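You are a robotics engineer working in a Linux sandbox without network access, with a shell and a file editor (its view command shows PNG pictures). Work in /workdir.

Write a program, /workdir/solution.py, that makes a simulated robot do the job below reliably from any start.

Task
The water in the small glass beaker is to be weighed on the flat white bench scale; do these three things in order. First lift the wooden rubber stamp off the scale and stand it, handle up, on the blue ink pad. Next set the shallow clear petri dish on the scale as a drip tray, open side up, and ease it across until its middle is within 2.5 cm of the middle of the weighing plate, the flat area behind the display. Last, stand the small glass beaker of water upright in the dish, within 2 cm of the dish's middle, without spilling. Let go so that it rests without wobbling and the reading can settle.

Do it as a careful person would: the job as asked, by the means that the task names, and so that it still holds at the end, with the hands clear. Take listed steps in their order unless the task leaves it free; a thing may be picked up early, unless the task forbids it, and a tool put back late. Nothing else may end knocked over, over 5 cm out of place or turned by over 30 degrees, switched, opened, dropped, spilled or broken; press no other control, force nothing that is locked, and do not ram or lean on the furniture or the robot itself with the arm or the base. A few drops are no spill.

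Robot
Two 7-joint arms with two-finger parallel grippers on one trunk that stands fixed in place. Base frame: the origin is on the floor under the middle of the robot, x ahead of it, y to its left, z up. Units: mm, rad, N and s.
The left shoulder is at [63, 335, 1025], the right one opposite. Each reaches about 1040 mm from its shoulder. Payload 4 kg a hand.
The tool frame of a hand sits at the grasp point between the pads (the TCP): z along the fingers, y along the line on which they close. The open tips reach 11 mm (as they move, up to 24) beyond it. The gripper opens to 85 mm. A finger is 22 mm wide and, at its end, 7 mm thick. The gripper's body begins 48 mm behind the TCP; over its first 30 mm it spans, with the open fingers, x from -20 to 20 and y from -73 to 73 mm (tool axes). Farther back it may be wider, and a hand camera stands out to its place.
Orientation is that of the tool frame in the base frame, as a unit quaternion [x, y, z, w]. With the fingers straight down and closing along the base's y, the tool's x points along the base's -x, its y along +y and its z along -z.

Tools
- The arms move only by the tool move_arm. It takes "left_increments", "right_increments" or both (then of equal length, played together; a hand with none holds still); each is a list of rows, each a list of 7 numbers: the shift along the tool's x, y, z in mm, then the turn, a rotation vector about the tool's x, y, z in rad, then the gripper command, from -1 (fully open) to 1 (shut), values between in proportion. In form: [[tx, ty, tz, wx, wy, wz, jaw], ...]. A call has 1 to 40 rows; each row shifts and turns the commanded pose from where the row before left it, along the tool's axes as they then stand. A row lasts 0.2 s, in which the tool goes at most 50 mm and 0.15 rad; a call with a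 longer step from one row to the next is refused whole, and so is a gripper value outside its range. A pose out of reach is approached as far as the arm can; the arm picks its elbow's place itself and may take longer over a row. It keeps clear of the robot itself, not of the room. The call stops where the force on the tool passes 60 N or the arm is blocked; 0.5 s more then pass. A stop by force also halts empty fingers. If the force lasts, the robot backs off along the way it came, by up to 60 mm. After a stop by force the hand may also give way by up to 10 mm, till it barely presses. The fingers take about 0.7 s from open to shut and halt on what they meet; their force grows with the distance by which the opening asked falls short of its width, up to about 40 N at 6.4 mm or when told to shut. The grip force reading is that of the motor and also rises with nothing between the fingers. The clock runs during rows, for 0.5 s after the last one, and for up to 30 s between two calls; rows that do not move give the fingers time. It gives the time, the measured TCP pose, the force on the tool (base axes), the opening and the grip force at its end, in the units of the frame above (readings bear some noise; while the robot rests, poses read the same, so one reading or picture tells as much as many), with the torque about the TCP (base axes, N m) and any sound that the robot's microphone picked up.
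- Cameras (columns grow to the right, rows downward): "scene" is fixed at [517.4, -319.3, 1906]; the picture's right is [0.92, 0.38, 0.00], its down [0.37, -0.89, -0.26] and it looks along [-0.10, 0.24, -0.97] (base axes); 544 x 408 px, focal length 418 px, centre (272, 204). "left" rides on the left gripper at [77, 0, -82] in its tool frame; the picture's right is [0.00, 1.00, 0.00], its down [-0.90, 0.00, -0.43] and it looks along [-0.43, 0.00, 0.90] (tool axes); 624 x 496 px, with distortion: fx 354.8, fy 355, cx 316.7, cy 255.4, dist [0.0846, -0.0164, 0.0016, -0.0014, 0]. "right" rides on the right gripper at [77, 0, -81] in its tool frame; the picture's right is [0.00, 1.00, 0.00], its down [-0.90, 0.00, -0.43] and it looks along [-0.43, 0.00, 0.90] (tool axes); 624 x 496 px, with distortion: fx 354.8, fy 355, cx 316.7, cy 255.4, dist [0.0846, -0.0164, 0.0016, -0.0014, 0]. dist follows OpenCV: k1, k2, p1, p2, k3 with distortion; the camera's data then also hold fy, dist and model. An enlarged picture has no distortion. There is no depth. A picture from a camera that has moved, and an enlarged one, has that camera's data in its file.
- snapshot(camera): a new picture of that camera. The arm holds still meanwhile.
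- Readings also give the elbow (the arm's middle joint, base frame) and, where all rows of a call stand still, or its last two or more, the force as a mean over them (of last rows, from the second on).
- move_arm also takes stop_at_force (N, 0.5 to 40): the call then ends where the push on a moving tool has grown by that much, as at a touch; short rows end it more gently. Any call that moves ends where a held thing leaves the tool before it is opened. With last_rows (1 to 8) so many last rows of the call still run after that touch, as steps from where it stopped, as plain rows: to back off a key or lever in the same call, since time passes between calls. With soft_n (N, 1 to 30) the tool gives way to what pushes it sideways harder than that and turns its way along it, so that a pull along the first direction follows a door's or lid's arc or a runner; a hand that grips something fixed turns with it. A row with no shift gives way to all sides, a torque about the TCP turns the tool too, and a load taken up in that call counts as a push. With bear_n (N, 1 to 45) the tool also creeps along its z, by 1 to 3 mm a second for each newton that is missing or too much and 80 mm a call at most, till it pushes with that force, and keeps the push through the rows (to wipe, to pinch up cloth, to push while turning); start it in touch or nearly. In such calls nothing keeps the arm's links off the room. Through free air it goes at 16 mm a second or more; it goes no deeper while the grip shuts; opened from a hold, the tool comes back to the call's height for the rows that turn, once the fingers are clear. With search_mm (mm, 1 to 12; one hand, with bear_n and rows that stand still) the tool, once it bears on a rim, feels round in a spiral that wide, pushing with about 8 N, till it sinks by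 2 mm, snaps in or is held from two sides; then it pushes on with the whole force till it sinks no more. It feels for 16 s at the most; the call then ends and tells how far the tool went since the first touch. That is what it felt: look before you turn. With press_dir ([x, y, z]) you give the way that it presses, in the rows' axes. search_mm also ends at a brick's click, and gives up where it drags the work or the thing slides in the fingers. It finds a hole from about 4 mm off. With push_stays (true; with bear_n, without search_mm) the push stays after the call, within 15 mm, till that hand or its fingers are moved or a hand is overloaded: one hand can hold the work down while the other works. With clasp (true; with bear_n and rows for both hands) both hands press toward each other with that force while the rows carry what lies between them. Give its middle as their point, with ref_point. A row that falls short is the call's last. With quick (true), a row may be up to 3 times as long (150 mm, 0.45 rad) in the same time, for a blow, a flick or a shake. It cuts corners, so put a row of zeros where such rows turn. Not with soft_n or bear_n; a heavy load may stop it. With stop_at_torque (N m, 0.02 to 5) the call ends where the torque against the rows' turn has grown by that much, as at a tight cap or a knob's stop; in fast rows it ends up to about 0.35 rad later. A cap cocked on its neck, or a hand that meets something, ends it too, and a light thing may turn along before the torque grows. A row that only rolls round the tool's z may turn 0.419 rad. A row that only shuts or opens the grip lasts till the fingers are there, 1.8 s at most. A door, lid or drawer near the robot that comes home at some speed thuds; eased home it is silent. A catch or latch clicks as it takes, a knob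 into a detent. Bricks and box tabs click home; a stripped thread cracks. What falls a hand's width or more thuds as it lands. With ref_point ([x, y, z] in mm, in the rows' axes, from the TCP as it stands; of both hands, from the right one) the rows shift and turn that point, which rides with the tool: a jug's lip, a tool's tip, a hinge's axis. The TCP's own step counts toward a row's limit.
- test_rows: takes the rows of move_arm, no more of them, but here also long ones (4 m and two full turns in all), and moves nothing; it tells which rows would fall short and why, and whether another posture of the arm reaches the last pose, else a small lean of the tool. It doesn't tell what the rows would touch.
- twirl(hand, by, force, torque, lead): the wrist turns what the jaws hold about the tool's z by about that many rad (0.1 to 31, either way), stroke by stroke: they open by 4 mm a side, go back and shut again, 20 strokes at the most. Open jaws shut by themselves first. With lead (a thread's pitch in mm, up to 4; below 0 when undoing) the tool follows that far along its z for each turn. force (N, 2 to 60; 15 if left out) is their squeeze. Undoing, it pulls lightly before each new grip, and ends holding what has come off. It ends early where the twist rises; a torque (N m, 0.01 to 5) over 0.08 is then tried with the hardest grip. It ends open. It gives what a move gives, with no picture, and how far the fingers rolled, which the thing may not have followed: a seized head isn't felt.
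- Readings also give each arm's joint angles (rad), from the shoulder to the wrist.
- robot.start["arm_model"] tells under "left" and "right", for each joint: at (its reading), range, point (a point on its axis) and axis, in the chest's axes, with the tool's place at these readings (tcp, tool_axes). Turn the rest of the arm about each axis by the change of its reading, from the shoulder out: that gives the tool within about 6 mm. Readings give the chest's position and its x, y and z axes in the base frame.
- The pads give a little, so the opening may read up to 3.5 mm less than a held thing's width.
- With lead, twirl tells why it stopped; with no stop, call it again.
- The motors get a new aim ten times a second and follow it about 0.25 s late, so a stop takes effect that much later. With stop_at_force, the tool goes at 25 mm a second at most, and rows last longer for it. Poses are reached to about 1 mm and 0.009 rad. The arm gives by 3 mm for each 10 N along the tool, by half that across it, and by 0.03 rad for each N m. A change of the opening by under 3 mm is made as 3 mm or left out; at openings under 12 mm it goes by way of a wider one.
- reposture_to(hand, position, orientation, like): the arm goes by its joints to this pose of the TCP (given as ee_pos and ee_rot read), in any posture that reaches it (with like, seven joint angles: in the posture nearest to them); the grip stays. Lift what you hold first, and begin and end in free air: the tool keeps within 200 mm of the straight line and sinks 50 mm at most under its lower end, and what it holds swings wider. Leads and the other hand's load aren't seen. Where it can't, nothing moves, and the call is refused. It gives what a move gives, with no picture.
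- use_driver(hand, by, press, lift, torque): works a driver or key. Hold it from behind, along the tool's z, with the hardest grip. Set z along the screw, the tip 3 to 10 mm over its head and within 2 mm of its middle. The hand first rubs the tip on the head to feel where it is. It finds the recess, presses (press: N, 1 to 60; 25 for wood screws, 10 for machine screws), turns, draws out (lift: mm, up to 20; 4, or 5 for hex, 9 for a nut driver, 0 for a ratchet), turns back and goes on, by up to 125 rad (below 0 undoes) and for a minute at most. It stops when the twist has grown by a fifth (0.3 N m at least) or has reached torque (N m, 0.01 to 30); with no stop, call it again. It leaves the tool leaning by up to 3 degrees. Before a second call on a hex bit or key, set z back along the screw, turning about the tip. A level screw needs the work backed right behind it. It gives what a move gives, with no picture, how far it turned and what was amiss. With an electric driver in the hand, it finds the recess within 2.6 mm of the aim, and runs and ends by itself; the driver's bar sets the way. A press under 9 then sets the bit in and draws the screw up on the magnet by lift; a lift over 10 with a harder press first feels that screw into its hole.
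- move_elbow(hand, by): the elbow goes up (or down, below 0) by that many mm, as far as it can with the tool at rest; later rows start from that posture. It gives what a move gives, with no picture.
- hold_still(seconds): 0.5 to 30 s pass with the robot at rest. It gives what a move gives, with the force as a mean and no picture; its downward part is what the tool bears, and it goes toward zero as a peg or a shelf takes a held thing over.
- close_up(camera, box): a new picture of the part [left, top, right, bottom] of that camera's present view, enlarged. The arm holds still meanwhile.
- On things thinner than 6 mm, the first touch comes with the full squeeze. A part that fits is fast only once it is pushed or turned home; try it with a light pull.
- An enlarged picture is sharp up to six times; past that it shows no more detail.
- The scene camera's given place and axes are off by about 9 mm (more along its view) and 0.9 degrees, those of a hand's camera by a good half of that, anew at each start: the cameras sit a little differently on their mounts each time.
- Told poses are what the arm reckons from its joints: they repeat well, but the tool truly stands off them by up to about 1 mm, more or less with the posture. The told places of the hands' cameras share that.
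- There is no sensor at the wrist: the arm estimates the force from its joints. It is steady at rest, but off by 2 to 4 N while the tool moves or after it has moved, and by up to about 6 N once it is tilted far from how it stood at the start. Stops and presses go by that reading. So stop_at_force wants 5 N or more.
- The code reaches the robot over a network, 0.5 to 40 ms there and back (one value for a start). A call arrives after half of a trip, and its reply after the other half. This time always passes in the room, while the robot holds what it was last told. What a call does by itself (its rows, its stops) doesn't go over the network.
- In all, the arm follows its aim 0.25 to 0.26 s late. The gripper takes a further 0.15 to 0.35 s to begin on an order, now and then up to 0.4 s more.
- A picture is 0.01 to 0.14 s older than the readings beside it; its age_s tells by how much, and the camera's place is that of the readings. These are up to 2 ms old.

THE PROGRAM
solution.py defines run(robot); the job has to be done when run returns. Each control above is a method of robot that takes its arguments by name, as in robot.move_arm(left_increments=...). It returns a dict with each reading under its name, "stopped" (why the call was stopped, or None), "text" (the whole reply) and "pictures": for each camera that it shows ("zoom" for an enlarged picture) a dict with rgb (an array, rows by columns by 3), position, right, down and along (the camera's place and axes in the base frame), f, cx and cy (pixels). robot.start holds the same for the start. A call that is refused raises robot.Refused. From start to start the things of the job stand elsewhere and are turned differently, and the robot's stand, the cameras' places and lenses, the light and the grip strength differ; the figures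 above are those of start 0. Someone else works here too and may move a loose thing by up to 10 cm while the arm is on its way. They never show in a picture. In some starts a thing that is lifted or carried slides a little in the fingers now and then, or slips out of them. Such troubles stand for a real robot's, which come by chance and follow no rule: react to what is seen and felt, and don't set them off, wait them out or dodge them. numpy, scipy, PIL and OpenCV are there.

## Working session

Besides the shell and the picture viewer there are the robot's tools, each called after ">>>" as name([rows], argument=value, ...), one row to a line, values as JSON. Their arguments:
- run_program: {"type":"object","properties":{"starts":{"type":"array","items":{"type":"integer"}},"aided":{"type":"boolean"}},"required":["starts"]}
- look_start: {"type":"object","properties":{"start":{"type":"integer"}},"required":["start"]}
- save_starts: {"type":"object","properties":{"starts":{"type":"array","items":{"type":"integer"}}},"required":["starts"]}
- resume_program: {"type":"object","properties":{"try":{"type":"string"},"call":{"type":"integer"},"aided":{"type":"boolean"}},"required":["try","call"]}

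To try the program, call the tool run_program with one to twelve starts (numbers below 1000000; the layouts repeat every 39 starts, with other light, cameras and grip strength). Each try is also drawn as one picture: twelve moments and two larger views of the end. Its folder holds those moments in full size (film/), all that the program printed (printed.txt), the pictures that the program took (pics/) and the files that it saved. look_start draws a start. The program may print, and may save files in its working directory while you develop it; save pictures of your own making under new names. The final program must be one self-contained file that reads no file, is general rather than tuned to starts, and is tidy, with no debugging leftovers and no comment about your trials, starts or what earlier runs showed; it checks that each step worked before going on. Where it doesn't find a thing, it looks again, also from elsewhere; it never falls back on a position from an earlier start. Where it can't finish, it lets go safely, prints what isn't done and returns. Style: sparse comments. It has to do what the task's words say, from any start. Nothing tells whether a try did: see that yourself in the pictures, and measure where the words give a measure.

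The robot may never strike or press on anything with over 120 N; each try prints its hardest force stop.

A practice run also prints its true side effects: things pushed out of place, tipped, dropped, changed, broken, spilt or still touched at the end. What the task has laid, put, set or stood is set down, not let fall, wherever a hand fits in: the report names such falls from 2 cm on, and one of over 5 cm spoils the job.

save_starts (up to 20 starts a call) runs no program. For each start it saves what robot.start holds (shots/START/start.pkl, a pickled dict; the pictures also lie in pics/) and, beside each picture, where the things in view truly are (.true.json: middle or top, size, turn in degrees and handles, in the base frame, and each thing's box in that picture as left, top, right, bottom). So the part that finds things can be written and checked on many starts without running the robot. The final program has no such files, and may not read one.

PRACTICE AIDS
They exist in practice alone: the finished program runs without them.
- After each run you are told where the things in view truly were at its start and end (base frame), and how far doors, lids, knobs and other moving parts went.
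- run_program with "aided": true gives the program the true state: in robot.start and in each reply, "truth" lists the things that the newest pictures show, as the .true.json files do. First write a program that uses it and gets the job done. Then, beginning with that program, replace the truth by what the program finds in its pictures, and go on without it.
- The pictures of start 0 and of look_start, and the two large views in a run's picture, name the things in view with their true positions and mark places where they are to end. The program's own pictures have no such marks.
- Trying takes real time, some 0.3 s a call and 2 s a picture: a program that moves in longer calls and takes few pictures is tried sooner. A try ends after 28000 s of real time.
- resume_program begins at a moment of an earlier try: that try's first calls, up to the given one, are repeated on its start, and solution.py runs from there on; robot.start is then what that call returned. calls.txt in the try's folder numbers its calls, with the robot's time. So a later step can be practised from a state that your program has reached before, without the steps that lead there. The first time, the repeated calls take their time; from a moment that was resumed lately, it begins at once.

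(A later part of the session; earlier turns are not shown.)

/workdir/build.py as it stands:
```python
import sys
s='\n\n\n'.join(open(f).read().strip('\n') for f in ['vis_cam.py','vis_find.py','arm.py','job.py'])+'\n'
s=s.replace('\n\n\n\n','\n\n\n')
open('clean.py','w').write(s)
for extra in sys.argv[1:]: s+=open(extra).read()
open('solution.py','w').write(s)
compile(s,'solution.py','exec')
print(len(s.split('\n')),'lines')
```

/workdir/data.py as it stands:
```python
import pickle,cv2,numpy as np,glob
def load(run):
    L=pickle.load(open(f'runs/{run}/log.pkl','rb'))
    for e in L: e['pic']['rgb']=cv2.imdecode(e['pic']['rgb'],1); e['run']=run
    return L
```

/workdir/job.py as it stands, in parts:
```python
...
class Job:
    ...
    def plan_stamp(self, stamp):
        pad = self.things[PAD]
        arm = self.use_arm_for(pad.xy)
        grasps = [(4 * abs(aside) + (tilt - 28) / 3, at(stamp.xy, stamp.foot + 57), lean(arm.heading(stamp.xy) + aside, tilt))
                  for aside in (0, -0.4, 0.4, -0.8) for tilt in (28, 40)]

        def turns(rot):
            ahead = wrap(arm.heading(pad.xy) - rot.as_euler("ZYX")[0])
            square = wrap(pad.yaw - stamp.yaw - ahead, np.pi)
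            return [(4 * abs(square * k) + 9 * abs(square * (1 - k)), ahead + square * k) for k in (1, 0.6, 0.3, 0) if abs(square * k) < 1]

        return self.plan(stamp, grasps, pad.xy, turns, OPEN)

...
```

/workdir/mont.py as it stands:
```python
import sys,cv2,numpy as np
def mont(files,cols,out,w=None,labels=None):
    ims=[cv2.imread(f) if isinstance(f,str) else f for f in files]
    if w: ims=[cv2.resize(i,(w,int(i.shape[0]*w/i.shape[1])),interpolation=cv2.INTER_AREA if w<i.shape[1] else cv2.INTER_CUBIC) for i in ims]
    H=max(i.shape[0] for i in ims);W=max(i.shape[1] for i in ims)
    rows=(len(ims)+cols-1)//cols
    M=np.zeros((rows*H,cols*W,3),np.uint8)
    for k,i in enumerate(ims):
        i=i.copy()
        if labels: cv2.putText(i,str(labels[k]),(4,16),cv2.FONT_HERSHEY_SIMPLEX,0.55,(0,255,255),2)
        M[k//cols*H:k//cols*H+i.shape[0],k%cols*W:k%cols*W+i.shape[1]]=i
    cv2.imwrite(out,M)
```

```bash
cd /workdir && python res.py 009
```

```text
009_start0 t=137.3 stamp 4/0 dish 3 beaker 2/0 plans 3 NO [] BIG [] unreach 0 oor 0
009_start2 t=136.3 stamp 3/0 dish 3 beaker 1/0 plans 3 NO [] BIG [] unreach 0 oor 0
009_start3 t=141.1 stamp 2/0 dish 0 beaker 5/0 plans 3 NO [] BIG [] unreach 0 oor 0
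009_start7 t=140.4 stamp 3/0 dish 3 beaker 1/0 plans 3 NO [] BIG [] unreach 0 oor 0
009_start9 t=142.9 stamp 1/0 dish 2 beaker 1/0 plans 4 NO [] BIG [] unreach 0 oor 0
009_start10 t=140.8 stamp 2/0 dish 2 beaker 1/0 plans 3 NO [] BIG [] unreach 0 oor 0
009_start21 t=141.9 stamp 22/0 dish 0 beaker 1/0 plans 3 NO [] BIG [] unreach 0 oor 0
009_start38 t=139.3 stamp 5/0 dish 3 beaker 2/0 plans 3 NO [] BIG [] unreach 0 oor 0
```

```bash
cd /workdir && grep -E "stamp|pad" runs/009_start21/log.txt | cut -c1-170 | tail -32; grep -h -E " plan " runs/009_*/log.txt | cut -c1-120; grep -h -E "lower/go" runs/009_*/log.txt | awk '{print $4,$7}' | sort | awk '{a[$1]=a[$1]" "$2} END{for(k in a)print k,a[k]}'
```

```text
0.0 #0       > stamp [754.0, 52.0, 966.0] -143.0 0
0.0 #0       > ink pad [586.0, -226.0, 916.0] 121.0 0
40.7 #21     match ink pad [ 569.8 -196.2] yaw 124 foot 910 score 0.44 err [-16.2  29.8] NO
40.7 #21     match ink pad [506.1 333.8] yaw 90 foot 910 score 0.25 err [-79.9 559.8] NO
40.7 #21     match ink pad [ 587.  -224.9] yaw 121 foot 910 score 0.98 err [1.  1.1] ok
40.7 #21     match stamp [753.3  51.7] yaw 38 foot 928 score 0.72 err [-0.7 -0.3] ok
40.7 #21     match stamp [562.6 309. ] yaw 89 foot 910 score 0.29 err [-191.4  257. ] NO
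40.7 #21     match stamp [563.  -61.6] yaw 89 foot 910 score 0.36 err [-191.  -113.6] NO
40.7 #22     plan stamp [753.3  51.7 985. ] [ 52.2 -28. ] -1.69 0
49.7 #23 r move_stamp/close_in/go [731.9, 24.8, 1049.5] F [-1.3, 0.7, -0.2] gap 85.2  
49.7 #24   pic 7 move_stamp/close_in
49.7 #24     match stamp [755.7  52.6] yaw 38 foot 928 score 0.91 err [1.7 0.6] ok
51.4 #25 r move_stamp/close_in/go [742.6, 36.8, 1024.4] F [-1.9, 0.0, -0.4] gap 85.2  
51.4 #26   pic 8 move_stamp/close_in
51.4 #26     match stamp [754.4  51.8] yaw 38 foot 928 score 0.87 err [ 0.4 -0.2] ok
52.5 #27 r move_stamp/close_in/go [741.4, 34.7, 1024.3] F [-1.6, 0.7, 0.0] gap 85.2  
55.0 #28 r move_stamp/go [754.1, 52.7, 984.3] F [-2.3, 0.9, 0.9] gap 85.2  
56.6 #29 r move_stamp/take/grip [754.3, 52.3, 984.5] F [-2.4, 1.1, 0.6] gap 28.3  
58.0 #30 r move_stamp/carry/go [754.1, 52.1, 999.2] F [-2.1, 0.6, -0.3] gap 28.3  
63.1 #31 r move_stamp/carry/go [586.7, -225.1, 993.9] F [-0.2, -1.0, 1.2] gap 28.8  
63.1 #32       > stamp [585.0, -224.0, 989.0] 119.0 28
63.1 #32   pic 9 move_stamp
63.1 #32     match ink pad [ 585.8 -229.2] yaw 125 foot 910 score 0.62 err [-0.2 -3.2] ok
66.8 #33 r move_stamp/set_down/lower/go [586.9, -225.4, 975.8] F [-1.1, -0.6, 2.6] gap 28.8 stopped in row 16 (right hand): the force on the tool changed by as much as 
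68.1 #34 r move_stamp/let_go/grip [586.9, -225.4, 975.8] F [-1.1, -0.5, 2.2] gap 55.2  
69.8 #35 r move_stamp/let_go/back_out/go [562.6, -201.0, 1040.0] F [-0.9, -1.0, 1.9] gap 55.2  
71.3 #36 r stamp_is_set/locate/look_down/grip [562.6, -201.0, 1039.9] F [-1.0, -0.9, 2.0] gap 85.2  
73.8 #37 r stamp_is_set/locate/look_down/go [525.2, -228.7, 1099.8] F [-2.5, -0.2, 1.7] gap 85.2  
73.8 #38       > stamp [603.0, -240.0, 960.0] 122.0 0
73.8 #38   pic 10 stamp_is_set/locate/look_down
73.8 #38     match ink pad [ 587.3 -225.1] yaw 121 foot 910 score 0.85 err [1.3 0.9] ok
73.8 #38     match stamp [ 603.9 -239.7] yaw 122 foot 922 score 0.86 err [0.9 0.3] ok
37.0 #22     plan stamp [561.  -24.1 985. ] [ 32. -28.] -0.15 0
71.5 #40     plan dish [525.9 207.  939.3] [-20.5 -11. ] -0.21 0
105.0 #62     plan beaker [637.4 188.  955. ] [-14.4 -36. ] -0.31 0
38.2 #22     plan stamp [694.2  -2.8 985. ] [  4.8 -28. ] 0.85 0
73.0 #40     plan dish [559.8 261.3 939.3] [-13.2 -11. ] -0.3 0
107.0 #62     plan beaker [716.3 240.  955. ] [ 14.6 -36. ] -0.78 0
37.6 #22     plan stamp [642. -97. 985.] [ 22.3 -28. ] 0.57 0
71.2 #40     plan dish [581.4 162.2 939.3] [-22.8 -11. ] -0.19 0
104.2 #62     plan beaker [685.4 120.7 955. ] [-19. -36.] -0.25 0
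40.7 #22     plan stamp [753.3  51.7 985. ] [ 52.2 -28. ] -1.69 0
76.1 #40     plan dish [609.4 317.1 939.3] [ -6.3 -11. ] -0.32 0
109.8 #62     plan beaker [761.9 218.1 955. ] [ -9.5 -36. ] -0.26 0
38.9 #22     plan stamp [571.8  49.6 985. ] [ 37.1 -28. ] -0.38 0
74.7 #42     plan dish [553.1 313.7 939.3] [ -7.4 -11. ] -0.33 0
107.8 #64     plan beaker [706.1 183.7 955. ] [-59.1 -36. ] 0.57 0
37.2 #22     plan stamp [604.9 -28.4 985. ] [ 52.4 -28. ] -1.68 0
71.5 #40     plan dish [551.5 137.9 939.3] [  8.8 -11. ] -0.74 0
105.5 #62     plan beaker [605.6 198.6 955. ] [-14.1 -36. ] -0.34 0
38.4 #22     plan stamp [550.3 -22.8 985. ] [  9.7 -28. ] 0.63 0
72.7 #40     plan dish [549.3 147.7 939.3] [-25.7 -11. ] -0.18 0
106.3 #62     plan beaker [648.  166.4 955. ] [-16.1 -36. ] -0.35 0
37.5 #22     plan stamp [563.8 -10.7 985. ] [ 32.9 -28. ] 0.01 0
70.4 #40     plan dish [556.  220.5 939.3] [-17.8 -11. ] -0.26 0
78.1 #47     plan dish [581.3 194.  939.3] [-10.7 -11. ] -0.38 0
109.0 #68     plan beaker [673.9 245.5 955. ] [ 14.6 -36. ] -0.82 0
move_dish/lower/go  939.1] 939.2] 939.2] 939.3] 939.3] 939.4] 939.5] 940.2]
move_stamp/set_down/lower/go  975.8] 978.8] 979.2] 979.2] 979.5] 979.6] 979.6] 982.8] 983.1] 984.9]
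move_dish/set_down/lower/go  957.9] 958.1] 958.3] 958.3] 958.4] 958.4] 958.5] 959.3]
move_beaker/stand_beaker/set_down/lower/go  976.1] 977.1] 977.2] 977.4] 977.6] 978.0] 978.5] 984.4] 984.5] 985.9]
```

```bash
cd /workdir && cat > show.py <<'E'
import sys,pickle,cv2
from mont import mont
ims=[];lab=[]
w=520
for a in sys.argv[1:]:
    if a.startswith('w='): w=int(a[2:]);continue
    r,ks=a.split(':');L=pickle.load(open(f'runs/{r}/log.pkl','rb'))
    for k in ks.split(','):
        e=L[int(k)];ims.append(cv2.imdecode(e['pic']['rgb'],1)[...,::-1]);lab.append(f"{r} {k}")
mont(ims,min(len(ims),1600//w),'v/a.png',w=w,labels=lab)
E
python show.py 009_start21:9,10 009_start10:9; python - <<'E'
import pickle
L=pickle.load(open('/workdir/runs/009_start21/log.pkl','rb'));print(L[9]['truth']['stamp'],L[9]['pos'])
E
grep -h -A1 -E "move_stamp/carry" runs/009_start*/log.txt | grep '>' ; grep -E "set_down|carry" runs/009_start{0,2,3,7,9,10,38}/log.txt | grep -E "98[2-9]\.[0-9]\] F.*stopped" | cut -c1-140
```

```text
{'name': 'rubber stamp', 'centre': [585.0, -224.0, 989.0], 'size': [62.0, 30.0, 77.0], 'yaw': 119.0, 'tilt': 28, 'foot_top_z': [939.0, 1039.0]} [ 586.7 -225.1  993.9]
59.5 #32       > stamp [530.0, -352.0, 975.0] 129.0 0
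60.1 #32       > stamp [582.0, -262.0, 976.0] 166.0 0
58.3 #32       > stamp [568.0, -336.0, 975.0] -37.0 0
63.1 #32       > stamp [585.0, -224.0, 989.0] 119.0 28
61.9 #32       > stamp [559.0, -349.0, 972.0] 150.0 1
58.9 #32       > stamp [639.0, -370.0, 975.0] 42.0 0
59.9 #32       > stamp [653.0, -289.0, 975.0] 91.0 1
58.2 #32       > stamp [525.0, -172.0, 975.0] 56.0 1
runs/009_start3/log.txt:64.7 #33 r move_stamp/set_down/lower/go [558.0, -349.4, 983.1] F [-0.8, -0.4, 1.2] gap 28.4 stopped in row 10 (right
runs/009_start3/log.txt:66.9 #35 r move_stamp/set_down/lower/go [558.1, -349.1, 982.8] F [0.2, 1.1, 0.6] gap 28.4 stopped in row 5 (right ha
runs/009_start3/log.txt:127.9 #74 l move_beaker/stand_beaker/set_down/lower/go [637.1, 49.5, 984.4] F [-0.3, 1.3, 1.7] gap 55.6 stopped in r
runs/009_start3/log.txt:130.3 #76 l move_beaker/stand_beaker/set_down/lower/go [637.2, 49.3, 984.5] F [1.2, 0.3, 1.4] gap 55.6 stopped in ro
```

View /workdir/v/a.png

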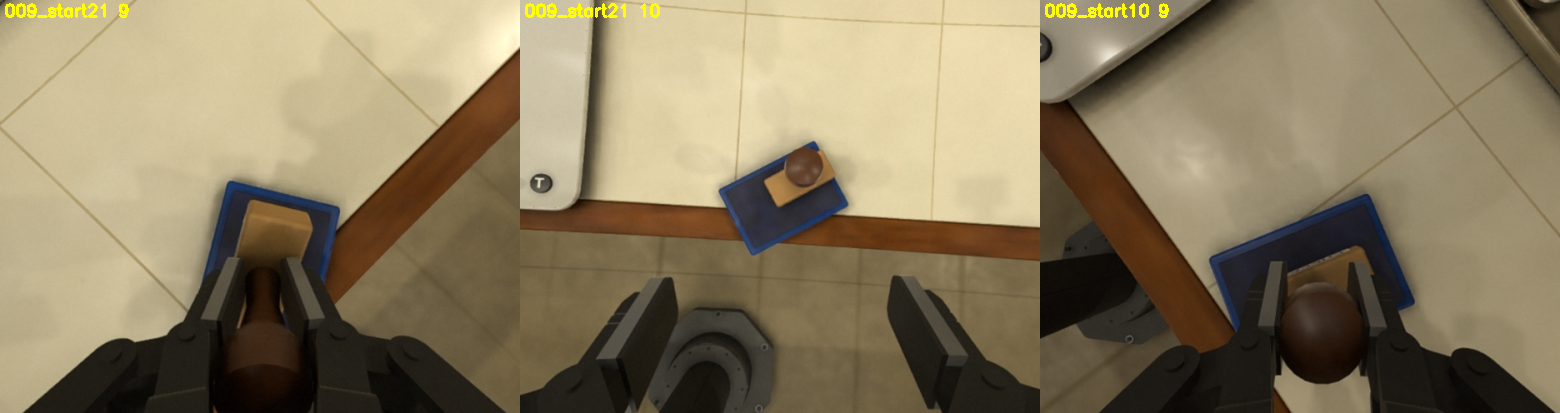

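```bash
cd /workdir && python - <<'E'
from data import *
from mont import mont
ims=[];lab=[]
for r,tags in (('006_start0',['lost','after_lost']),('005_start0',['scale_far2','dish_done'])):
    L=load(r)
    for t in tags:
        e=[e for e in L if e['tag']==t][0]
        ims.append(e['pic']['rgb'][...,::-1]);lab.append(t);print(e['truth']['rubber stamp'],e['pos'])
mont(ims,2,'v/a.png',w=624,labels=lab)
E
```

```text
{'name': 'rubber stamp', 'centre': [504.0, -258.0, 925.0], 'size': [62.0, 30.0, 77.0], 'yaw': 131.0, 'tilt': 89, 'foot_top_z': [909.0, 940.0]} [ 533.4 -284.9 1000. ]
{'name': 'rubber stamp', 'centre': [504.0, -258.0, 925.0], 'size': [62.0, 30.0, 77.0], 'yaw': 131.0, 'tilt': 89, 'foot_top_z': [909.0, 940.0]} [ 492.9 -285.1 1060.2]
{'name': 'rubber stamp', 'centre': [596.0, 13.0, 943.0], 'size': [62.0, 30.0, 77.0], 'yaw': 137.0, 'tilt': 89, 'foot_top_z': [927.0, 958.0]} [ 520.5    1.2 1130. ]
{'name': 'rubber stamp', 'centre': [617.0, -51.0, 943.0], 'size': [62.0, 30.0, 77.0], 'yaw': 133.0, 'tilt': 89, 'foot_top_z': [927.0, 958.0]} [ 5.4760e+02 -8.0000e-01  1.0401e+03]
```

View /workdir/v/a.png

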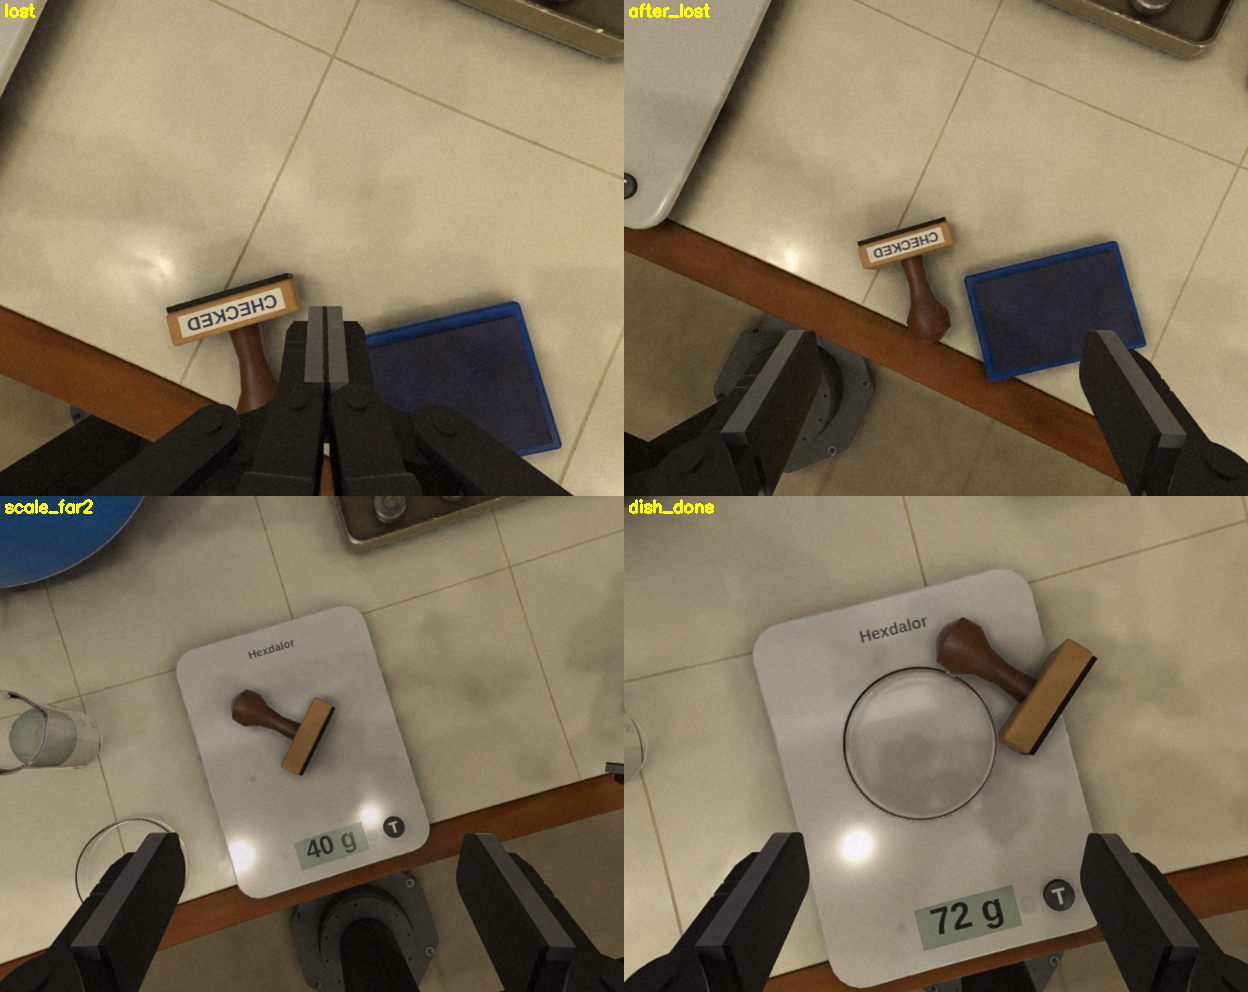

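```bash
cd /workdir && sed -i 's/stamp.foot + 57/stamp.foot + 63/' job.py && python build.py dev.py
```

```text
853 lines
```

>>> run_program(starts=[21,8,11,12,13,14,15,16,17,18,19,20], aided=true)

```text
start 21: the program ran to its end; ended at 146 s after 78 calls; force stops 0; side effects: none; picture: runs/010_start21/film.png
truly, at the start (base frame, mm): rubber stamp middle [754.0, 52.0, 966.0], turned -143.0 degrees; ink pad middle [586.0, -226.0, 916.0], turned 121.0 degrees; petri dish middle [606.0, 275.0, 917.0], turned 49.0 degrees; bench scale pan top [688.0, 50.0, 928.0], turned -90.0 degrees; small beaker middle [759.0, 218.0, 947.0], turned 115.0 degrees; bench scale tare button middle [584.0, -5.0, 929.0], slid to -0.0 (shut 0.0, open 2.0); bench scale middle [670.0, 50.0, 919.0], turned -90.0 degrees
truly, at the end (base frame, mm): rubber stamp middle [587.0, -226.0, 960.0], turned -60.0 degrees; ink pad middle [586.0, -226.0, 916.0], turned 121.0 degrees; petri dish middle [688.0, 52.0, 935.0], turned 26.0 degrees; bench scale pan top [688.0, 50.0, 928.0], turned -90.0 degrees; small beaker middle [687.0, 54.0, 969.0], turned 101.0 degrees; sieve lid middle [730.0, 494.0, 972.0], turned -90.0 degrees; test sieve middle [730.0, 494.0, 944.0], turned -122.0 degrees; sieve pan middle [730.0, 494.0, 920.0], turned -90.0 degrees; bench scale tare button middle [584.0, -5.0, 929.0], slid to -0.0 (shut 0.0, open 2.0)
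truly, parts that move: bench scale tare button slides from 0 (shut) to 2 (open) mm: -0 at the start, -0 to -0 on the way, -0 at the end
Done: the stamp stands on the ink pad, and the beaker in the dish on the scale.

start 8: the program ran to its end; ended at 142 s after 78 calls; force stops 0; side effects: none; picture: runs/010_start8/film.png
truly, at the start (base frame, mm): rubber stamp middle [611.0, 18.0, 968.0], turned 178.0 degrees; ink pad middle [674.0, -379.0, 916.0], turned -18.0 degrees; petri dish middle [639.0, 211.0, 917.0], turned 108.0 degrees; bench scale pan top [688.0, 50.0, 928.0], turned -90.0 degrees; small beaker middle [765.0, 279.0, 947.0], turned -83.0 degrees; bench scale tare button middle [584.0, -5.0, 929.0], slid to -0.0 (shut 0.0, open 2.0); bench scale middle [670.0, 50.0, 919.0], turned -90.0 degrees
truly, at the end (base frame, mm): rubber stamp middle [672.0, -383.0, 960.0], turned 162.0 degrees; ink pad middle [674.0, -379.0, 916.0], turned -18.0 degrees; petri dish middle [688.0, 51.0, 935.0], turned 97.0 degrees; bench scale pan top [688.0, 50.0, 928.0], turned -90.0 degrees; small beaker middle [689.0, 53.0, 969.0], turned -103.0 degrees; sieve lid middle [730.0, 494.0, 972.0], turned -90.0 degrees; test sieve middle [730.0, 494.0, 944.0], turned -122.0 degrees; sieve pan middle [730.0, 494.0, 920.0], turned -90.0 degrees; bench scale tare button middle [584.0, -5.0, 929.0], slid to -0.0 (shut 0.0, open 2.0)
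truly, parts that move: bench scale tare button slides from 0 (shut) to 2 (open) mm: -0 at the start, -0 to -0 on the way, -0 at the end
Done: the stamp stands on the ink pad, and the beaker in the dish on the scale.

start 11: the program ran to its end; ended at 135 s after 78 calls; force stops 0; side effects: none; picture: runs/010_start11/film.png
truly, at the start (base frame, mm): rubber stamp middle [511.0, 32.0, 966.0], turned -4.0 degrees; ink pad middle [501.0, -201.0, 916.0], turned 63.0 degrees; petri dish middle [514.0, 217.0, 917.0], turned 176.0 degrees; bench scale pan top [588.0, 0.0, 928.0], turned -90.0 degrees; small beaker middle [651.0, 167.0, 947.0], turned -21.0 degrees; bench scale tare button middle [484.0, -55.0, 929.0], slid to -0.0 (shut 0.0, open 2.0); bench scale middle [570.0, 0.0, 919.0], turned -90.0 degrees; sieve lid middle [630.0, 444.0, 972.0], turned -90.0 degrees; test sieve middle [630.0, 444.0, 944.0], turned -122.0 degrees; sieve pan middle [630.0, 444.0, 920.0], turned -90.0 degrees; long wing bolt middle [755.0, -137.0, 965.0], turned -70.0 degrees; long wing bolt middle [755.0, -198.0, 965.0], turned 4.0 degrees
truly, at the end (base frame, mm): rubber stamp middle [500.0, -196.0, 960.0], turned 63.0 degrees; ink pad middle [501.0, -201.0, 916.0], turned 63.0 degrees; petri dish middle [591.0, 0.0, 935.0], turned 162.0 degrees; bench scale pan top [588.0, 0.0, 928.0], turned -90.0 degrees; small beaker middle [590.0, 0.0, 969.0], turned -38.0 degrees; sieve lid middle [630.0, 444.0, 972.0], turned -90.0 degrees; test sieve middle [630.0, 444.0, 944.0], turned -122.0 degrees; sieve pan middle [630.0, 444.0, 920.0], turned -90.0 degrees; bench scale tare button middle [484.0, -55.0, 929.0], slid to -0.0 (shut 0.0, open 2.0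); bench scale middle [570.0, 0.0, 919.0], turned -90.0 degrees; long wing bolt middle [755.0, -137.0, 965.0], turned -70.0 degrees
truly, parts that move: bench scale tare button slides from 0 (shut) to 2 (open) mm: -0 at the start, -0 to -0 on the way, -0 at the end
Done: the stamp stands on the ink pad, and the beaker in the dish on the scale.

start 12: the program ran to its end; ended at 137 s after 78 calls; force stops 0; side effects: none; picture: runs/010_start12/film.png
truly, at the start (base frame, mm): rubber stamp middle [577.0, -33.0, 966.0], turned -148.0 degrees; ink pad middle [495.0, -307.0, 916.0], turned -1.0 degrees; petri dish middle [503.0, 159.0, 917.0], turned 24.0 degrees; bench scale pan top [588.0, -50.0, 928.0], turned -90.0 degrees; small beaker middle [612.0, 170.0, 947.0], turned 173.0 degrees; bench scale tare button middle [484.0, -105.0, 929.0], slid to -0.0 (shut 0.0, open 2.0); bench scale middle [570.0, -50.0, 919.0], turned -90.0 degrees; sieve lid middle [630.0, 394.0, 972.0], turned -90.0 degrees; test sieve middle [630.0, 394.0, 944.0], turned -122.0 degrees
truly, at the end (base frame, mm): rubber stamp middle [498.0, -307.0, 960.0], turned 180.0 degrees; ink pad middle [495.0, -307.0, 916.0], turned -1.0 degrees; petri dish middle [588.0, -49.0, 935.0], turned 8.0 degrees; bench scale pan top [588.0, -50.0, 928.0], turned -90.0 degrees; small beaker middle [589.0, -47.0, 969.0], turned 154.0 degrees; sieve lid middle [630.0, 394.0, 972.0], turned -90.0 degrees; test sieve middle [630.0, 394.0, 944.0], turned -122.0 degrees; bench scale tare button middle [484.0, -105.0, 929.0], slid to -0.0 (shut 0.0, open 2.0); sieve pan middle [630.0, 394.0, 920.0], turned -90.0 degrees; long wing bolt middle [756.0, -314.0, 965.0],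 turned 78.0 degrees; long wing bolt middle [756.0, -370.0, 965.0], turned 152.0 degrees; bench scale middle [570.0, -50.0, 919.0], turned -90.0 degrees; long wing bolt middle [755.0, -247.0, 965.0], turned 4.0 degrees; long wing bolt middle [755.0, -187.0, 965.0], turned -70.0 degrees; soil core middle [762.0, -502.0, 939.0], turned -105.0 degrees
truly, parts that move: bench scale tare button slides from 0 (shut) to 2 (open) mm: -0 at the start, -0 to -0 on the way, -0 at the end
Done: the stamp stands on the ink pad, and the beaker in the dish on the scale.

start 13: the program ran to its end; ended at 138 s after 78 calls; force stops 0; side effects: none; picture: runs/010_start13/film.png
truly, at the start (base frame, mm): rubber stamp middle [630.0, 6.0, 966.0], turned -113.0 degrees; ink pad middle [637.0, -215.0, 916.0], turned 33.0 degrees; petri dish middle [604.0, 169.0, 917.0], turned 62.0 degrees; bench scale pan top [688.0, 0.0, 928.0], turned -90.0 degrees; small beaker middle [755.0, 229.0, 947.0], turned 22.0 degrees; bench scale tare button middle [584.0, -55.0, 929.0], slid to -0.0 (shut 0.0, open 2.0); bench scale middle [670.0, 0.0, 919.0], turned -90.0 degrees; sieve lid middle [730.0, 444.0, 972.0], turned -90.0 degrees; test sieve middle [730.0, 444.0, 944.0], turned -122.0 degrees
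truly, at the end (base frame, mm): rubber stamp middle [636.0, -216.0, 960.0], turned -146.0 degrees; ink pad middle [637.0, -215.0, 916.0], turned 33.0 degrees; petri dish middle [686.0, 2.0, 935.0], turned 47.0 degrees; bench scale pan top [688.0, 0.0, 928.0], turned -90.0 degrees; small beaker middle [688.0, 2.0, 969.0], turned 3.0 degrees; sieve lid middle [730.0, 444.0, 972.0], turned -90.0 degrees; bench scale tare button middle [584.0, -55.0, 929.0], slid to -0.0 (shut 0.0, open 2.0); test sieve middle [730.0, 444.0, 944.0], turned -122.0 degrees; sieve pan middle [730.0, 444.0, 920.0], turned -90.0 degrees
truly, parts that move: bench scale tare button slides from 0 (shut) to 2 (open) mm: -0 at the start, -0 to -0 on the way, -0 at the end
Done: the stamp stands on the ink pad, and the beaker in the dish on the scale.

start 14: the program ran to its end; ended at 144 s after 84 calls; force stops 0; side effects: none; picture: runs/010_start14/film.png
truly, at the start (base frame, mm): rubber stamp middle [560.0, 37.0, 966.0], turned -114.0 degrees; ink pad middle [499.0, -349.0, 916.0], turned -173.0 degrees; petri dish middle [503.0, 200.0, 917.0], turned -113.0 degrees; bench scale pan top [588.0, 0.0, 928.0], turned -90.0 degrees; small beaker middle [641.0, 182.0, 947.0], turned 118.0 degrees; bench scale tare button middle [484.0, -55.0, 929.0], slid to -0.0 (shut 0.0, open 2.0); bench scale middle [570.0, 0.0, 919.0], turned -90.0 degrees; long wing bolt middle [755.0, -137.0, 965.0], turned -70.0 degrees; long wing bolt middle [755.0, -198.0, 965.0], turned 4.0 degrees; long wing bolt middle [756.0, -264.0, 965.0], turned 78.0 degrees; long wing bolt middle [756.0, -320.0, 965.0], turned 152.0 degrees; long wing bolt middle [815.0, -134.0, 965.0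], turned -33.0 degrees; long bolt tray middle [785.0, -230.0, 918.0], turned -90.0 degrees; long wing bolt middle [815.0, -201.0, 965.0], turned 41.0 degrees; long wing bolt middle [814.0, -261.0, 965.0], turned 115.0 degrees; long wing bolt middle [814.0, -322.0, 965.0], turned -171.0 degrees
truly, at the end (base frame, mm): rubber stamp middle [499.0, -346.0, 960.0], turned 180.0 degrees; ink pad middle [499.0, -349.0, 916.0], turned -173.0 degrees; petri dish middle [586.0, -1.0, 935.0], turned -140.0 degrees; bench scale pan top [588.0, 0.0, 928.0], turned -90.0 degrees; small beaker middle [586.0, -1.0, 969.0], turned 100.0 degrees; sieve lid middle [630.0, 444.0, 972.0], turned -90.0 degrees; test sieve middle [630.0, 444.0, 944.0], turned -122.0 degrees; sieve pan middle [630.0, 444.0, 920.0], turned -90.0 degrees; bench scale tare button middle [484.0, -55.0, 929.0], slid to -0.0 (shut 0.0, open 2.0); long wing bolt middle [755.0, -198.0, 965.0], turned 4.0 degrees; bench scale middle [570.0, 0.0, 919.0], turned -90.0 degrees; long wing bolt middle [755.0, -137.0, 965.0], turned -70.0 degrees
truly, parts that move: bench scale tare button slides from 0 (shut) to 2 (open) mm: -0 at the start, -0 to -0 on the way, -0 at the end
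Done: the stamp stands on the ink pad, and the beaker in the dish on the scale.

start 15: the program ran to its end; ended at 106 s after 66 calls; force stops 0; side effects: stamp tipped; picture: runs/010_start15/film.png
truly, at the start (base frame, mm): rubber stamp middle [565.0, -34.0, 966.0], turned -133.0 degrees; ink pad middle [596.0, -307.0, 916.0], turned -115.0 degrees; petri dish middle [539.0, 153.0, 917.0], turned 104.0 degrees; bench scale pan top [588.0, -50.0, 928.0], turned -90.0 degrees; small beaker middle [670.0, 113.0, 947.0], turned 98.0 degrees; bench scale tare button middle [484.0, -105.0, 929.0], slid to -0.0 (shut 0.0, open 2.0); bench scale middle [570.0, -50.0, 919.0], turned -90.0 degrees; sieve lid middle [630.0, 394.0, 972.0], turned -90.0 degrees; test sieve middle [630.0, 394.0, 944.0], turned -122.0 degrees
truly, at the end (base frame, mm): rubber stamp middle [630.0, -243.0, 928.0], turned -111.0 degrees; ink pad middle [596.0, -307.0, 916.0], turned -115.0 degrees; petri dish middle [539.0, 153.0, 917.0], turned 104.0 degrees; bench scale pan top [588.0, -50.0, 928.0], turned -90.0 degrees; small beaker middle [670.0, 113.0, 947.0], turned 98.0 degrees; sieve lid middle [630.0, 394.0, 972.0], turned -90.0 degrees; test sieve middle [630.0, 394.0, 944.0], turned -122.0 degrees; bench scale tare button middle [484.0, -105.0, 929.0], slid to -0.0 (shut 0.0, open 2.0); sieve pan middle [630.0, 394.0, 920.0], turned -90.0 degrees; long wing bolt middle [756.0, -314.0, 965.0], turned 78.0 degrees; long wing bolt middle [756.0, -370.0, 965.0], turned 152.0 degrees; bench scale middle [570.0, -50.0, 919.0], turned -90.0 degrees; long wing bolt middle [755.0, -248.0, 965.0], turned 4.0 degrees; long wing bolt middle [755.0, -187.0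, 965.0], turned -70.0 degrees; soil core middle [762.0, -502.0, 939.0], turned -105.0 degrees
truly, parts that move: bench scale tare button slides from 0 (shut) to 2 (open) mm: -0 at the start, -0 to -0 on the way, -0 at the end
58s trouble: the thing slipped out of the fingers @ move_stamp/carry
100s trouble: the stamp was not found @ stamp_is_set/locate
Not done (the stamp was not found): the stamp is not stood on the ink pad; the dish is not set in the middle of the scale; the beaker is not stood in the dish.

start 16: the program ran to its end; ended at 138 s after 78 calls; force stops 0; side effects: none; picture: runs/010_start16/film.png
truly, at the start (base frame, mm): rubber stamp middle [587.0, -42.0, 966.0], turned 20.0 degrees; ink pad middle [554.0, -340.0, 916.0], turned 152.0 degrees; petri dish middle [504.0, 176.0, 917.0], turned -97.0 degrees; bench scale pan top [588.0, 0.0, 928.0], turned -90.0 degrees; small beaker middle [612.0, 153.0, 947.0], turned 84.0 degrees; bench scale tare button middle [484.0, -55.0, 929.0], slid to -0.0 (shut 0.0, open 2.0); bench scale middle [570.0, 0.0, 919.0], turned -90.0 degrees; sieve lid middle [630.0, 444.0, 972.0], turned -90.0 degrees; test sieve middle [630.0, 444.0, 944.0], turned -122.0 degrees; sieve pan middle [630.0, 444.0, 920.0], turned -90.0 degrees
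truly, at the end (base frame, mm): rubber stamp middle [555.0, -338.0, 960.0], turned -29.0 degrees; ink pad middle [554.0, -340.0, 916.0], turned 152.0 degrees; petri dish middle [587.0, -1.0, 935.0], turned -108.0 degrees; bench scale pan top [588.0, 0.0, 928.0], turned -90.0 degrees; small beaker middle [587.0, -1.0, 969.0], turned 70.0 degrees; test sieve middle [630.0, 444.0, 944.0], turned -122.0 degrees; sieve pan middle [630.0, 444.0, 920.0], turned -90.0 degrees; bench scale tare button middle [484.0, -55.0, 929.0], slid to -0.0 (shut 0.0, open 2.0); bench scale middle [570.0, 0.0, 919.0], turned -90.0 degrees
truly, parts that move: bench scale tare button slides from 0 (shut) to 2 (open) mm: -0 at the start, -0 to -0 on the way, -0 at the end
Done: the stamp stands on the ink pad, and the beaker in the dish on the scale.

start 17: the program ran to its end; ended at 133 s after 78 calls; force stops 0; side effects: none; picture: runs/010_start17/film.png
truly, at the start (base frame, mm): rubber stamp middle [597.0, 10.0, 966.0], turned 54.0 degrees; ink pad middle [650.0, -277.0, 916.0], turned 12.0 degrees; petri dish middle [574.0, 280.0, 917.0], turned 14.0 degrees; bench scale pan top [638.0, 50.0, 928.0], turned -90.0 degrees; small beaker middle [714.0, 236.0, 947.0], turned 85.0 degrees; bench scale tare button middle [534.0, -5.0, 929.0], slid to -0.0 (shut 0.0, open 2.0); bench scale middle [620.0, 50.0, 919.0], turned -90.0 degrees; long wing bolt middle [805.0, -148.0, 965.0], turned 4.0 degrees; long wing bolt middle [805.0, -87.0, 965.0], turned -70.0 degrees; long wing bolt middle [806.0, -214.0, 965.0], turned 78.0 degrees; long wing bolt middle [806.0, -270.0, 965.0], turned 152.0 degrees; sieve lid middle [680.0, 494.0, 972.0], turned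 -90.0 degrees
truly, at the end (base frame, mm): rubber stamp middle [650.0, -276.0, 960.0], turned 12.0 degrees; ink pad middle [650.0, -277.0, 916.0], turned 12.0 degrees; petri dish middle [637.0, 48.0, 935.0], turned -8.0 degrees; bench scale pan top [638.0, 50.0, 928.0], turned -90.0 degrees; small beaker middle [640.0, 49.0, 969.0], turned 67.0 degrees; sieve lid middle [680.0, 494.0, 972.0], turned -90.0 degrees; test sieve middle [680.0, 494.0, 944.0], turned -122.0 degrees; sieve pan middle [680.0, 494.0, 920.0], turned -90.0 degrees; bench scale tare button middle [534.0, -5.0, 929.0], slid to -0.0 (shut 0.0, open 2.0); bench scale middle [620.0, 50.0, 919.0], turned -90.0 degrees; long wing bolt middle [806.0, -270.0, 965.0], turned 152.0 degrees
truly, parts that move: bench scale tare button slides from 0 (shut) to 2 (open) mm: -0 at the start, -0 to -0 on the way, -0 at the end
Done: the stamp stands on the ink pad, and the beaker in the dish on the scale.

start 18: the program ran to its end; ended at 135 s after 78 calls; force stops 0; side effects: none; picture: runs/010_start18/film.png
truly, at the start (base frame, mm): rubber stamp middle [603.0, 3.0, 966.0], turned -130.0 degrees; ink pad middle [589.0, -160.0, 916.0], turned 118.0 degrees; petri dish middle [520.0, 240.0, 917.0], turned -90.0 degrees; bench scale pan top [588.0, 50.0, 928.0], turned -90.0 degrees; small beaker middle [639.0, 289.0, 947.0], turned 102.0 degrees; bench scale tare button middle [484.0, -5.0, 929.0], slid to -0.0 (shut 0.0, open 2.0); bench scale middle [570.0, 50.0, 919.0], turned -90.0 degrees; long wing bolt middle [755.0, -148.0, 965.0], turned 4.0 degrees; long wing bolt middle [755.0, -87.0, 965.0], turned -70.0 degrees; long wing bolt middle [756.0, -214.0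, 965.0], turned 78.0 degrees; long wing bolt middle [756.0, -270.0, 965.0], turned 152.0 degrees; long bolt tray middle [785.0, -180.0, 918.0], turned -90.0 degrees; long wing bolt middle [815.0, -151.0, 965.0], turned 41.0 degrees; long wing bolt middle [815.0, -84.0, 965.0], turned -33.0 degrees; sieve lid middle [630.0, 494.0, 972.0], turned -90.0 degrees; long wing bolt middle [814.0, -211.0, 965.0], turned 115.0 degrees
truly, at the end (base frame, mm): rubber stamp middle [590.0, -162.0, 960.0], turned -62.0 degrees; ink pad middle [589.0, -160.0, 916.0], turned 118.0 degrees; petri dish middle [591.0, 52.0, 935.0], turned -104.0 degrees; bench scale pan top [588.0, 50.0, 928.0], turned -90.0 degrees; small beaker middle [592.0, 53.0, 969.0], turned 79.0 degrees; sieve lid middle [630.0, 494.0, 972.0], turned -90.0 degrees; test sieve middle [630.0, 494.0, 944.0], turned -122.0 degrees; sieve pan middle [630.0, 494.0, 920.0], turned -90.0 degrees; long wing bolt middle [756.0, -270.0, 965.0], turned 152.0 degrees; bench scale middle [570.0, 50.0, 919.0], turned -90.0 degrees; bench scale tare button middle [484.0, -5.0, 929.0], slid to -0.0 (shut 0.0, open 2.0); long wing bolt middle [756.0, -214.0, 965.0], turned 78.0 degrees; long wing bolt middle [755.0, -148.0, 965.0], turned 4.0 degrees
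truly, parts that move: bench scale tare button slides from 0 (shut) to 2 (open) mm: -0 at the start, -0 to -0 on the way, -0 at the end
Done: the stamp stands on the ink pad, and the beaker in the dish on the scale.

start 19: the program ran to its end; ended at 142 s after 84 calls; force stops 0; side effects: none; picture: runs/010_start19/film.png
truly, at the start (base frame, mm): rubber stamp middle [683.0, 22.0, 966.0], turned 171.0 degrees; ink pad middle [610.0, -236.0, 916.0], turned 52.0 degrees; petri dish middle [634.0, 212.0, 917.0], turned -142.0 degrees; bench scale pan top [688.0, 0.0, 928.0], turned -90.0 degrees; small beaker middle [772.0, 253.0, 947.0], turned -78.0 degrees; bench scale tare button middle [584.0, -55.0, 929.0], slid to -0.0 (shut 0.0, open 2.0); bench scale middle [670.0, 0.0, 919.0], turned -90.0 degrees; sieve lid middle [730.0, 444.0, 972.0], turned -90.0 degrees; test sieve middle [730.0, 444.0, 944.0], turned -122.0 degrees; sieve pan middle [730.0, 444.0, 920.0], turned -90.0 degrees
truly, at the end (base frame, mm): rubber stamp middle [612.0, -233.0, 960.0], turned -129.0 degrees; ink pad middle [610.0, -236.0, 916.0], turned 52.0 degrees; petri dish middle [688.0, 2.0, 935.0], turned -163.0 degrees; bench scale pan top [688.0, 0.0, 928.0], turned -90.0 degrees; small beaker middle [690.0, 3.0, 969.0], turned -145.0 degrees; sieve lid middle [730.0, 444.0, 972.0], turned -90.0 degrees; bench scale tare button middle [584.0, -55.0, 929.0], slid to -0.0 (shut 0.0, open 2.0); test sieve middle [730.0, 444.0, 944.0], turned -122.0 degrees; sieve pan middle [730.0, 444.0, 920.0], turned -90.0 degrees
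truly, parts that move: bench scale tare button slides from 0 (shut) to 2 (open) mm: -0 at the start, -0 to -0 on the way, -0 at the end
Done: the stamp stands on the ink pad, and the beaker in the dish on the scale.

start 20: the program ran to its end; ended at 137 s after 80 calls; force stops 0; side effects: none; picture: runs/010_start20/film.png
truly, at the start (base frame, mm): rubber stamp middle [580.0, -98.0, 966.0], turned -27.0 degrees; ink pad middle [528.0, -254.0, 916.0], turned -66.0 degrees; petri dish middle [528.0, 167.0, 917.0], turned -40.0 degrees; bench scale pan top [588.0, -50.0, 928.0], turned -90.0 degrees; small beaker middle [666.0, 131.0, 947.0], turned 178.0 degrees; bench scale tare button middle [484.0, -105.0, 929.0], slid to -0.0 (shut 0.0, open 2.0); bench scale middle [570.0, -50.0, 919.0], turned -90.0 degrees; sieve lid middle [630.0, 394.0, 972.0], turned -90.0 degrees; test sieve middle [630.0, 394.0, 944.0], turned -122.0 degrees; long wing bolt middle [755.0, -187.0, 965.0], turned -70.0 degrees; sieve pan middle [630.0, 394.0, 920.0], turned -90.0 degrees; long wing bolt middle [755.0, -248.0, 965.0], turned 4.0 degrees; long wing bolt middle [756.0, -314.0, 965.0], turned 78.0 degrees; long bolt tray middle [785.0, -280.0, 918.0], turned -90.0 degrees; long wing bolt middle [814.0, -311.0, 965.0], turned 115.0 degrees
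truly, at the end (base frame, mm): rubber stamp middle [529.0, -256.0, 960.0], turned -68.0 degrees; ink pad middle [528.0, -254.0, 916.0], turned -66.0 degrees; petri dish middle [590.0, -54.0, 935.0], turned -51.0 degrees; bench scale pan top [588.0, -50.0, 928.0], turned -90.0 degrees; small beaker middle [592.0, -54.0, 969.0], turned 163.0 degrees; sieve lid middle [630.0, 394.0, 972.0], turned -90.0 degrees; test sieve middle [630.0, 394.0, 944.0], turned -122.0 degrees; sieve pan middle [630.0, 394.0, 920.0], turned -90.0 degrees; bench scale tare button middle [484.0, -105.0, 929.0], slid to -0.0 (shut 0.0, open 2.0); bench scale middle [570.0, -50.0, 919.0], turned -90.0 degrees; long wing bolt middle [755.0, -187.0, 965.0], turned -70.0 degrees
truly, parts that move: bench scale tare button slides from 0 (shut) to 2 (open) mm: -0 at the start, -0 to -0 on the way, -0 at the end
Done: the stamp stands on the ink pad, and the beaker in the dish on the scale.
```

```bash
cd /workdir && python res.py 010; grep -A1 -E "move_stamp/carry" runs/010_start*/log.txt | grep '>' | cut -d' ' -f1,9- ; grep -h -E "lower/go" runs/010_*/log.txt | awk '{print $4,$7}' | sort | awk '{a[$1]=a[$1]" "$2} END{for(k in a)print k,a[k]}'
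```

```text
010_start8 t=142.1 stamp 4/0 dish 1 beaker 2/0 plans 3 NO [] BIG [] unreach 0 oor 0
010_start11 t=135.1 stamp 5/0 dish 3 beaker 1/0 plans 3 NO [] BIG [] unreach 0 oor 0
010_start12 t=137.4 stamp 3/0 dish 1 beaker 2/0 plans 3 NO [] BIG [] unreach 0 oor 0
010_start13 t=137.6 stamp 1/0 dish 3 beaker 2/0 plans 3 NO [] BIG [] unreach 0 oor 0
010_start14 t=144.0 stamp 3/0 dish 2 beaker 0/0 plans 4 NO [] BIG [] unreach 0 oor 0
010_start15 t=105.9 stamp 72/98 dish 209 beaker 137/0 plans 1 NO ['stamp@64.0:0.36', 'stamp@67.3:0.23', 'stamp@69.4:0.19', 'stamp@71.5:0.26', 'stamp@73.7:0.39', 'stamp@79.7:0.38', 'stamp@82.1:0.16', 'stamp@86.5:0.54', 'stamp@88.8:0.47', 'stamp@92.7:0.39', 'stamp@94.5:0.25', 'stamp@98.2:0.37', 'stamp@100.5:0.31'] BIG [] unreach 0 oor 0
010_start16 t=137.7 stamp 2/0 dish 1 beaker 0/0 plans 3 NO [] BIG [] unreach 0 oor 0
010_start17 t=133.2 stamp 1/0 dish 2 beaker 3/0 plans 3 NO [] BIG [] unreach 0 oor 0
010_start18 t=134.9 stamp 2/0 dish 4 beaker 1/0 plans 3 NO [] BIG [] unreach 0 oor 0
010_start19 t=141.9 stamp 4/0 dish 2 beaker 2/0 plans 4 NO [] BIG [] unreach 0 oor 0
010_start20 t=136.6 stamp 2/0 dish 4 beaker 2/0 plans 3 NO [] BIG [] unreach 0 oor 0
010_start21 t=145.6 stamp 1/0 dish 2 beaker 2/0 plans 3 NO [] BIG [] unreach 0 oor 2
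runs/010_start11/log.txt-57.2 > stamp [500.0, -196.0, 976.0] 63.0 1
runs/010_start12/log.txt-58.7 > stamp [498.0, -307.0, 975.0] 180.0 1
runs/010_start13/log.txt-57.8 > stamp [637.0, -217.0, 975.0] -146.0 0
runs/010_start14/log.txt-60.6 > stamp [500.0, -347.0, 976.0] 179.0 1
runs/010_start16/log.txt-59.0 > stamp [555.0, -338.0, 975.0] -29.0 1
runs/010_start17/log.txt-56.7 > stamp [650.0, -276.0, 976.0] 12.0 1
runs/010_start18/log.txt-56.4 > stamp [590.0, -162.0, 976.0] -62.0 0
runs/010_start19/log.txt-59.6 > stamp [612.0, -239.0, 976.0] -128.0 1
runs/010_start19/log.txt-61.2 > stamp [613.0, -234.0, 976.0] -129.0 1
runs/010_start20/log.txt-56.6 > stamp [528.0, -255.0, 975.0] -68.0 0
runs/010_start21/log.txt-64.4 > stamp [588.0, -226.0, 976.0] -60.0 1
runs/010_start8/log.txt-61.3 > stamp [674.0, -380.0, 977.0] 162.0 6
move_dish/lower/go  938.6] 938.9] 938.9] 938.9] 938.9] 939.0] 939.0] 939.2] 939.3] 939.5] 939.5]
move_stamp/set_down/lower/go  984.6] 984.7] 984.8] 984.8] 984.9] 984.9] 985.0] 985.1] 985.2] 985.2] 985.5]
move_dish/set_down/lower/go  957.6] 957.9] 957.9] 958.0] 958.0] 958.1] 958.1] 958.3] 958.8] 959.4] 959.7]
move_beaker/stand_beaker/set_down/lower/go  976.3] 976.3] 976.5] 976.6] 976.7] 976.8] 976.8] 977.1] 977.1] 977.1] 985.2] 985.4] 986.7]
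```

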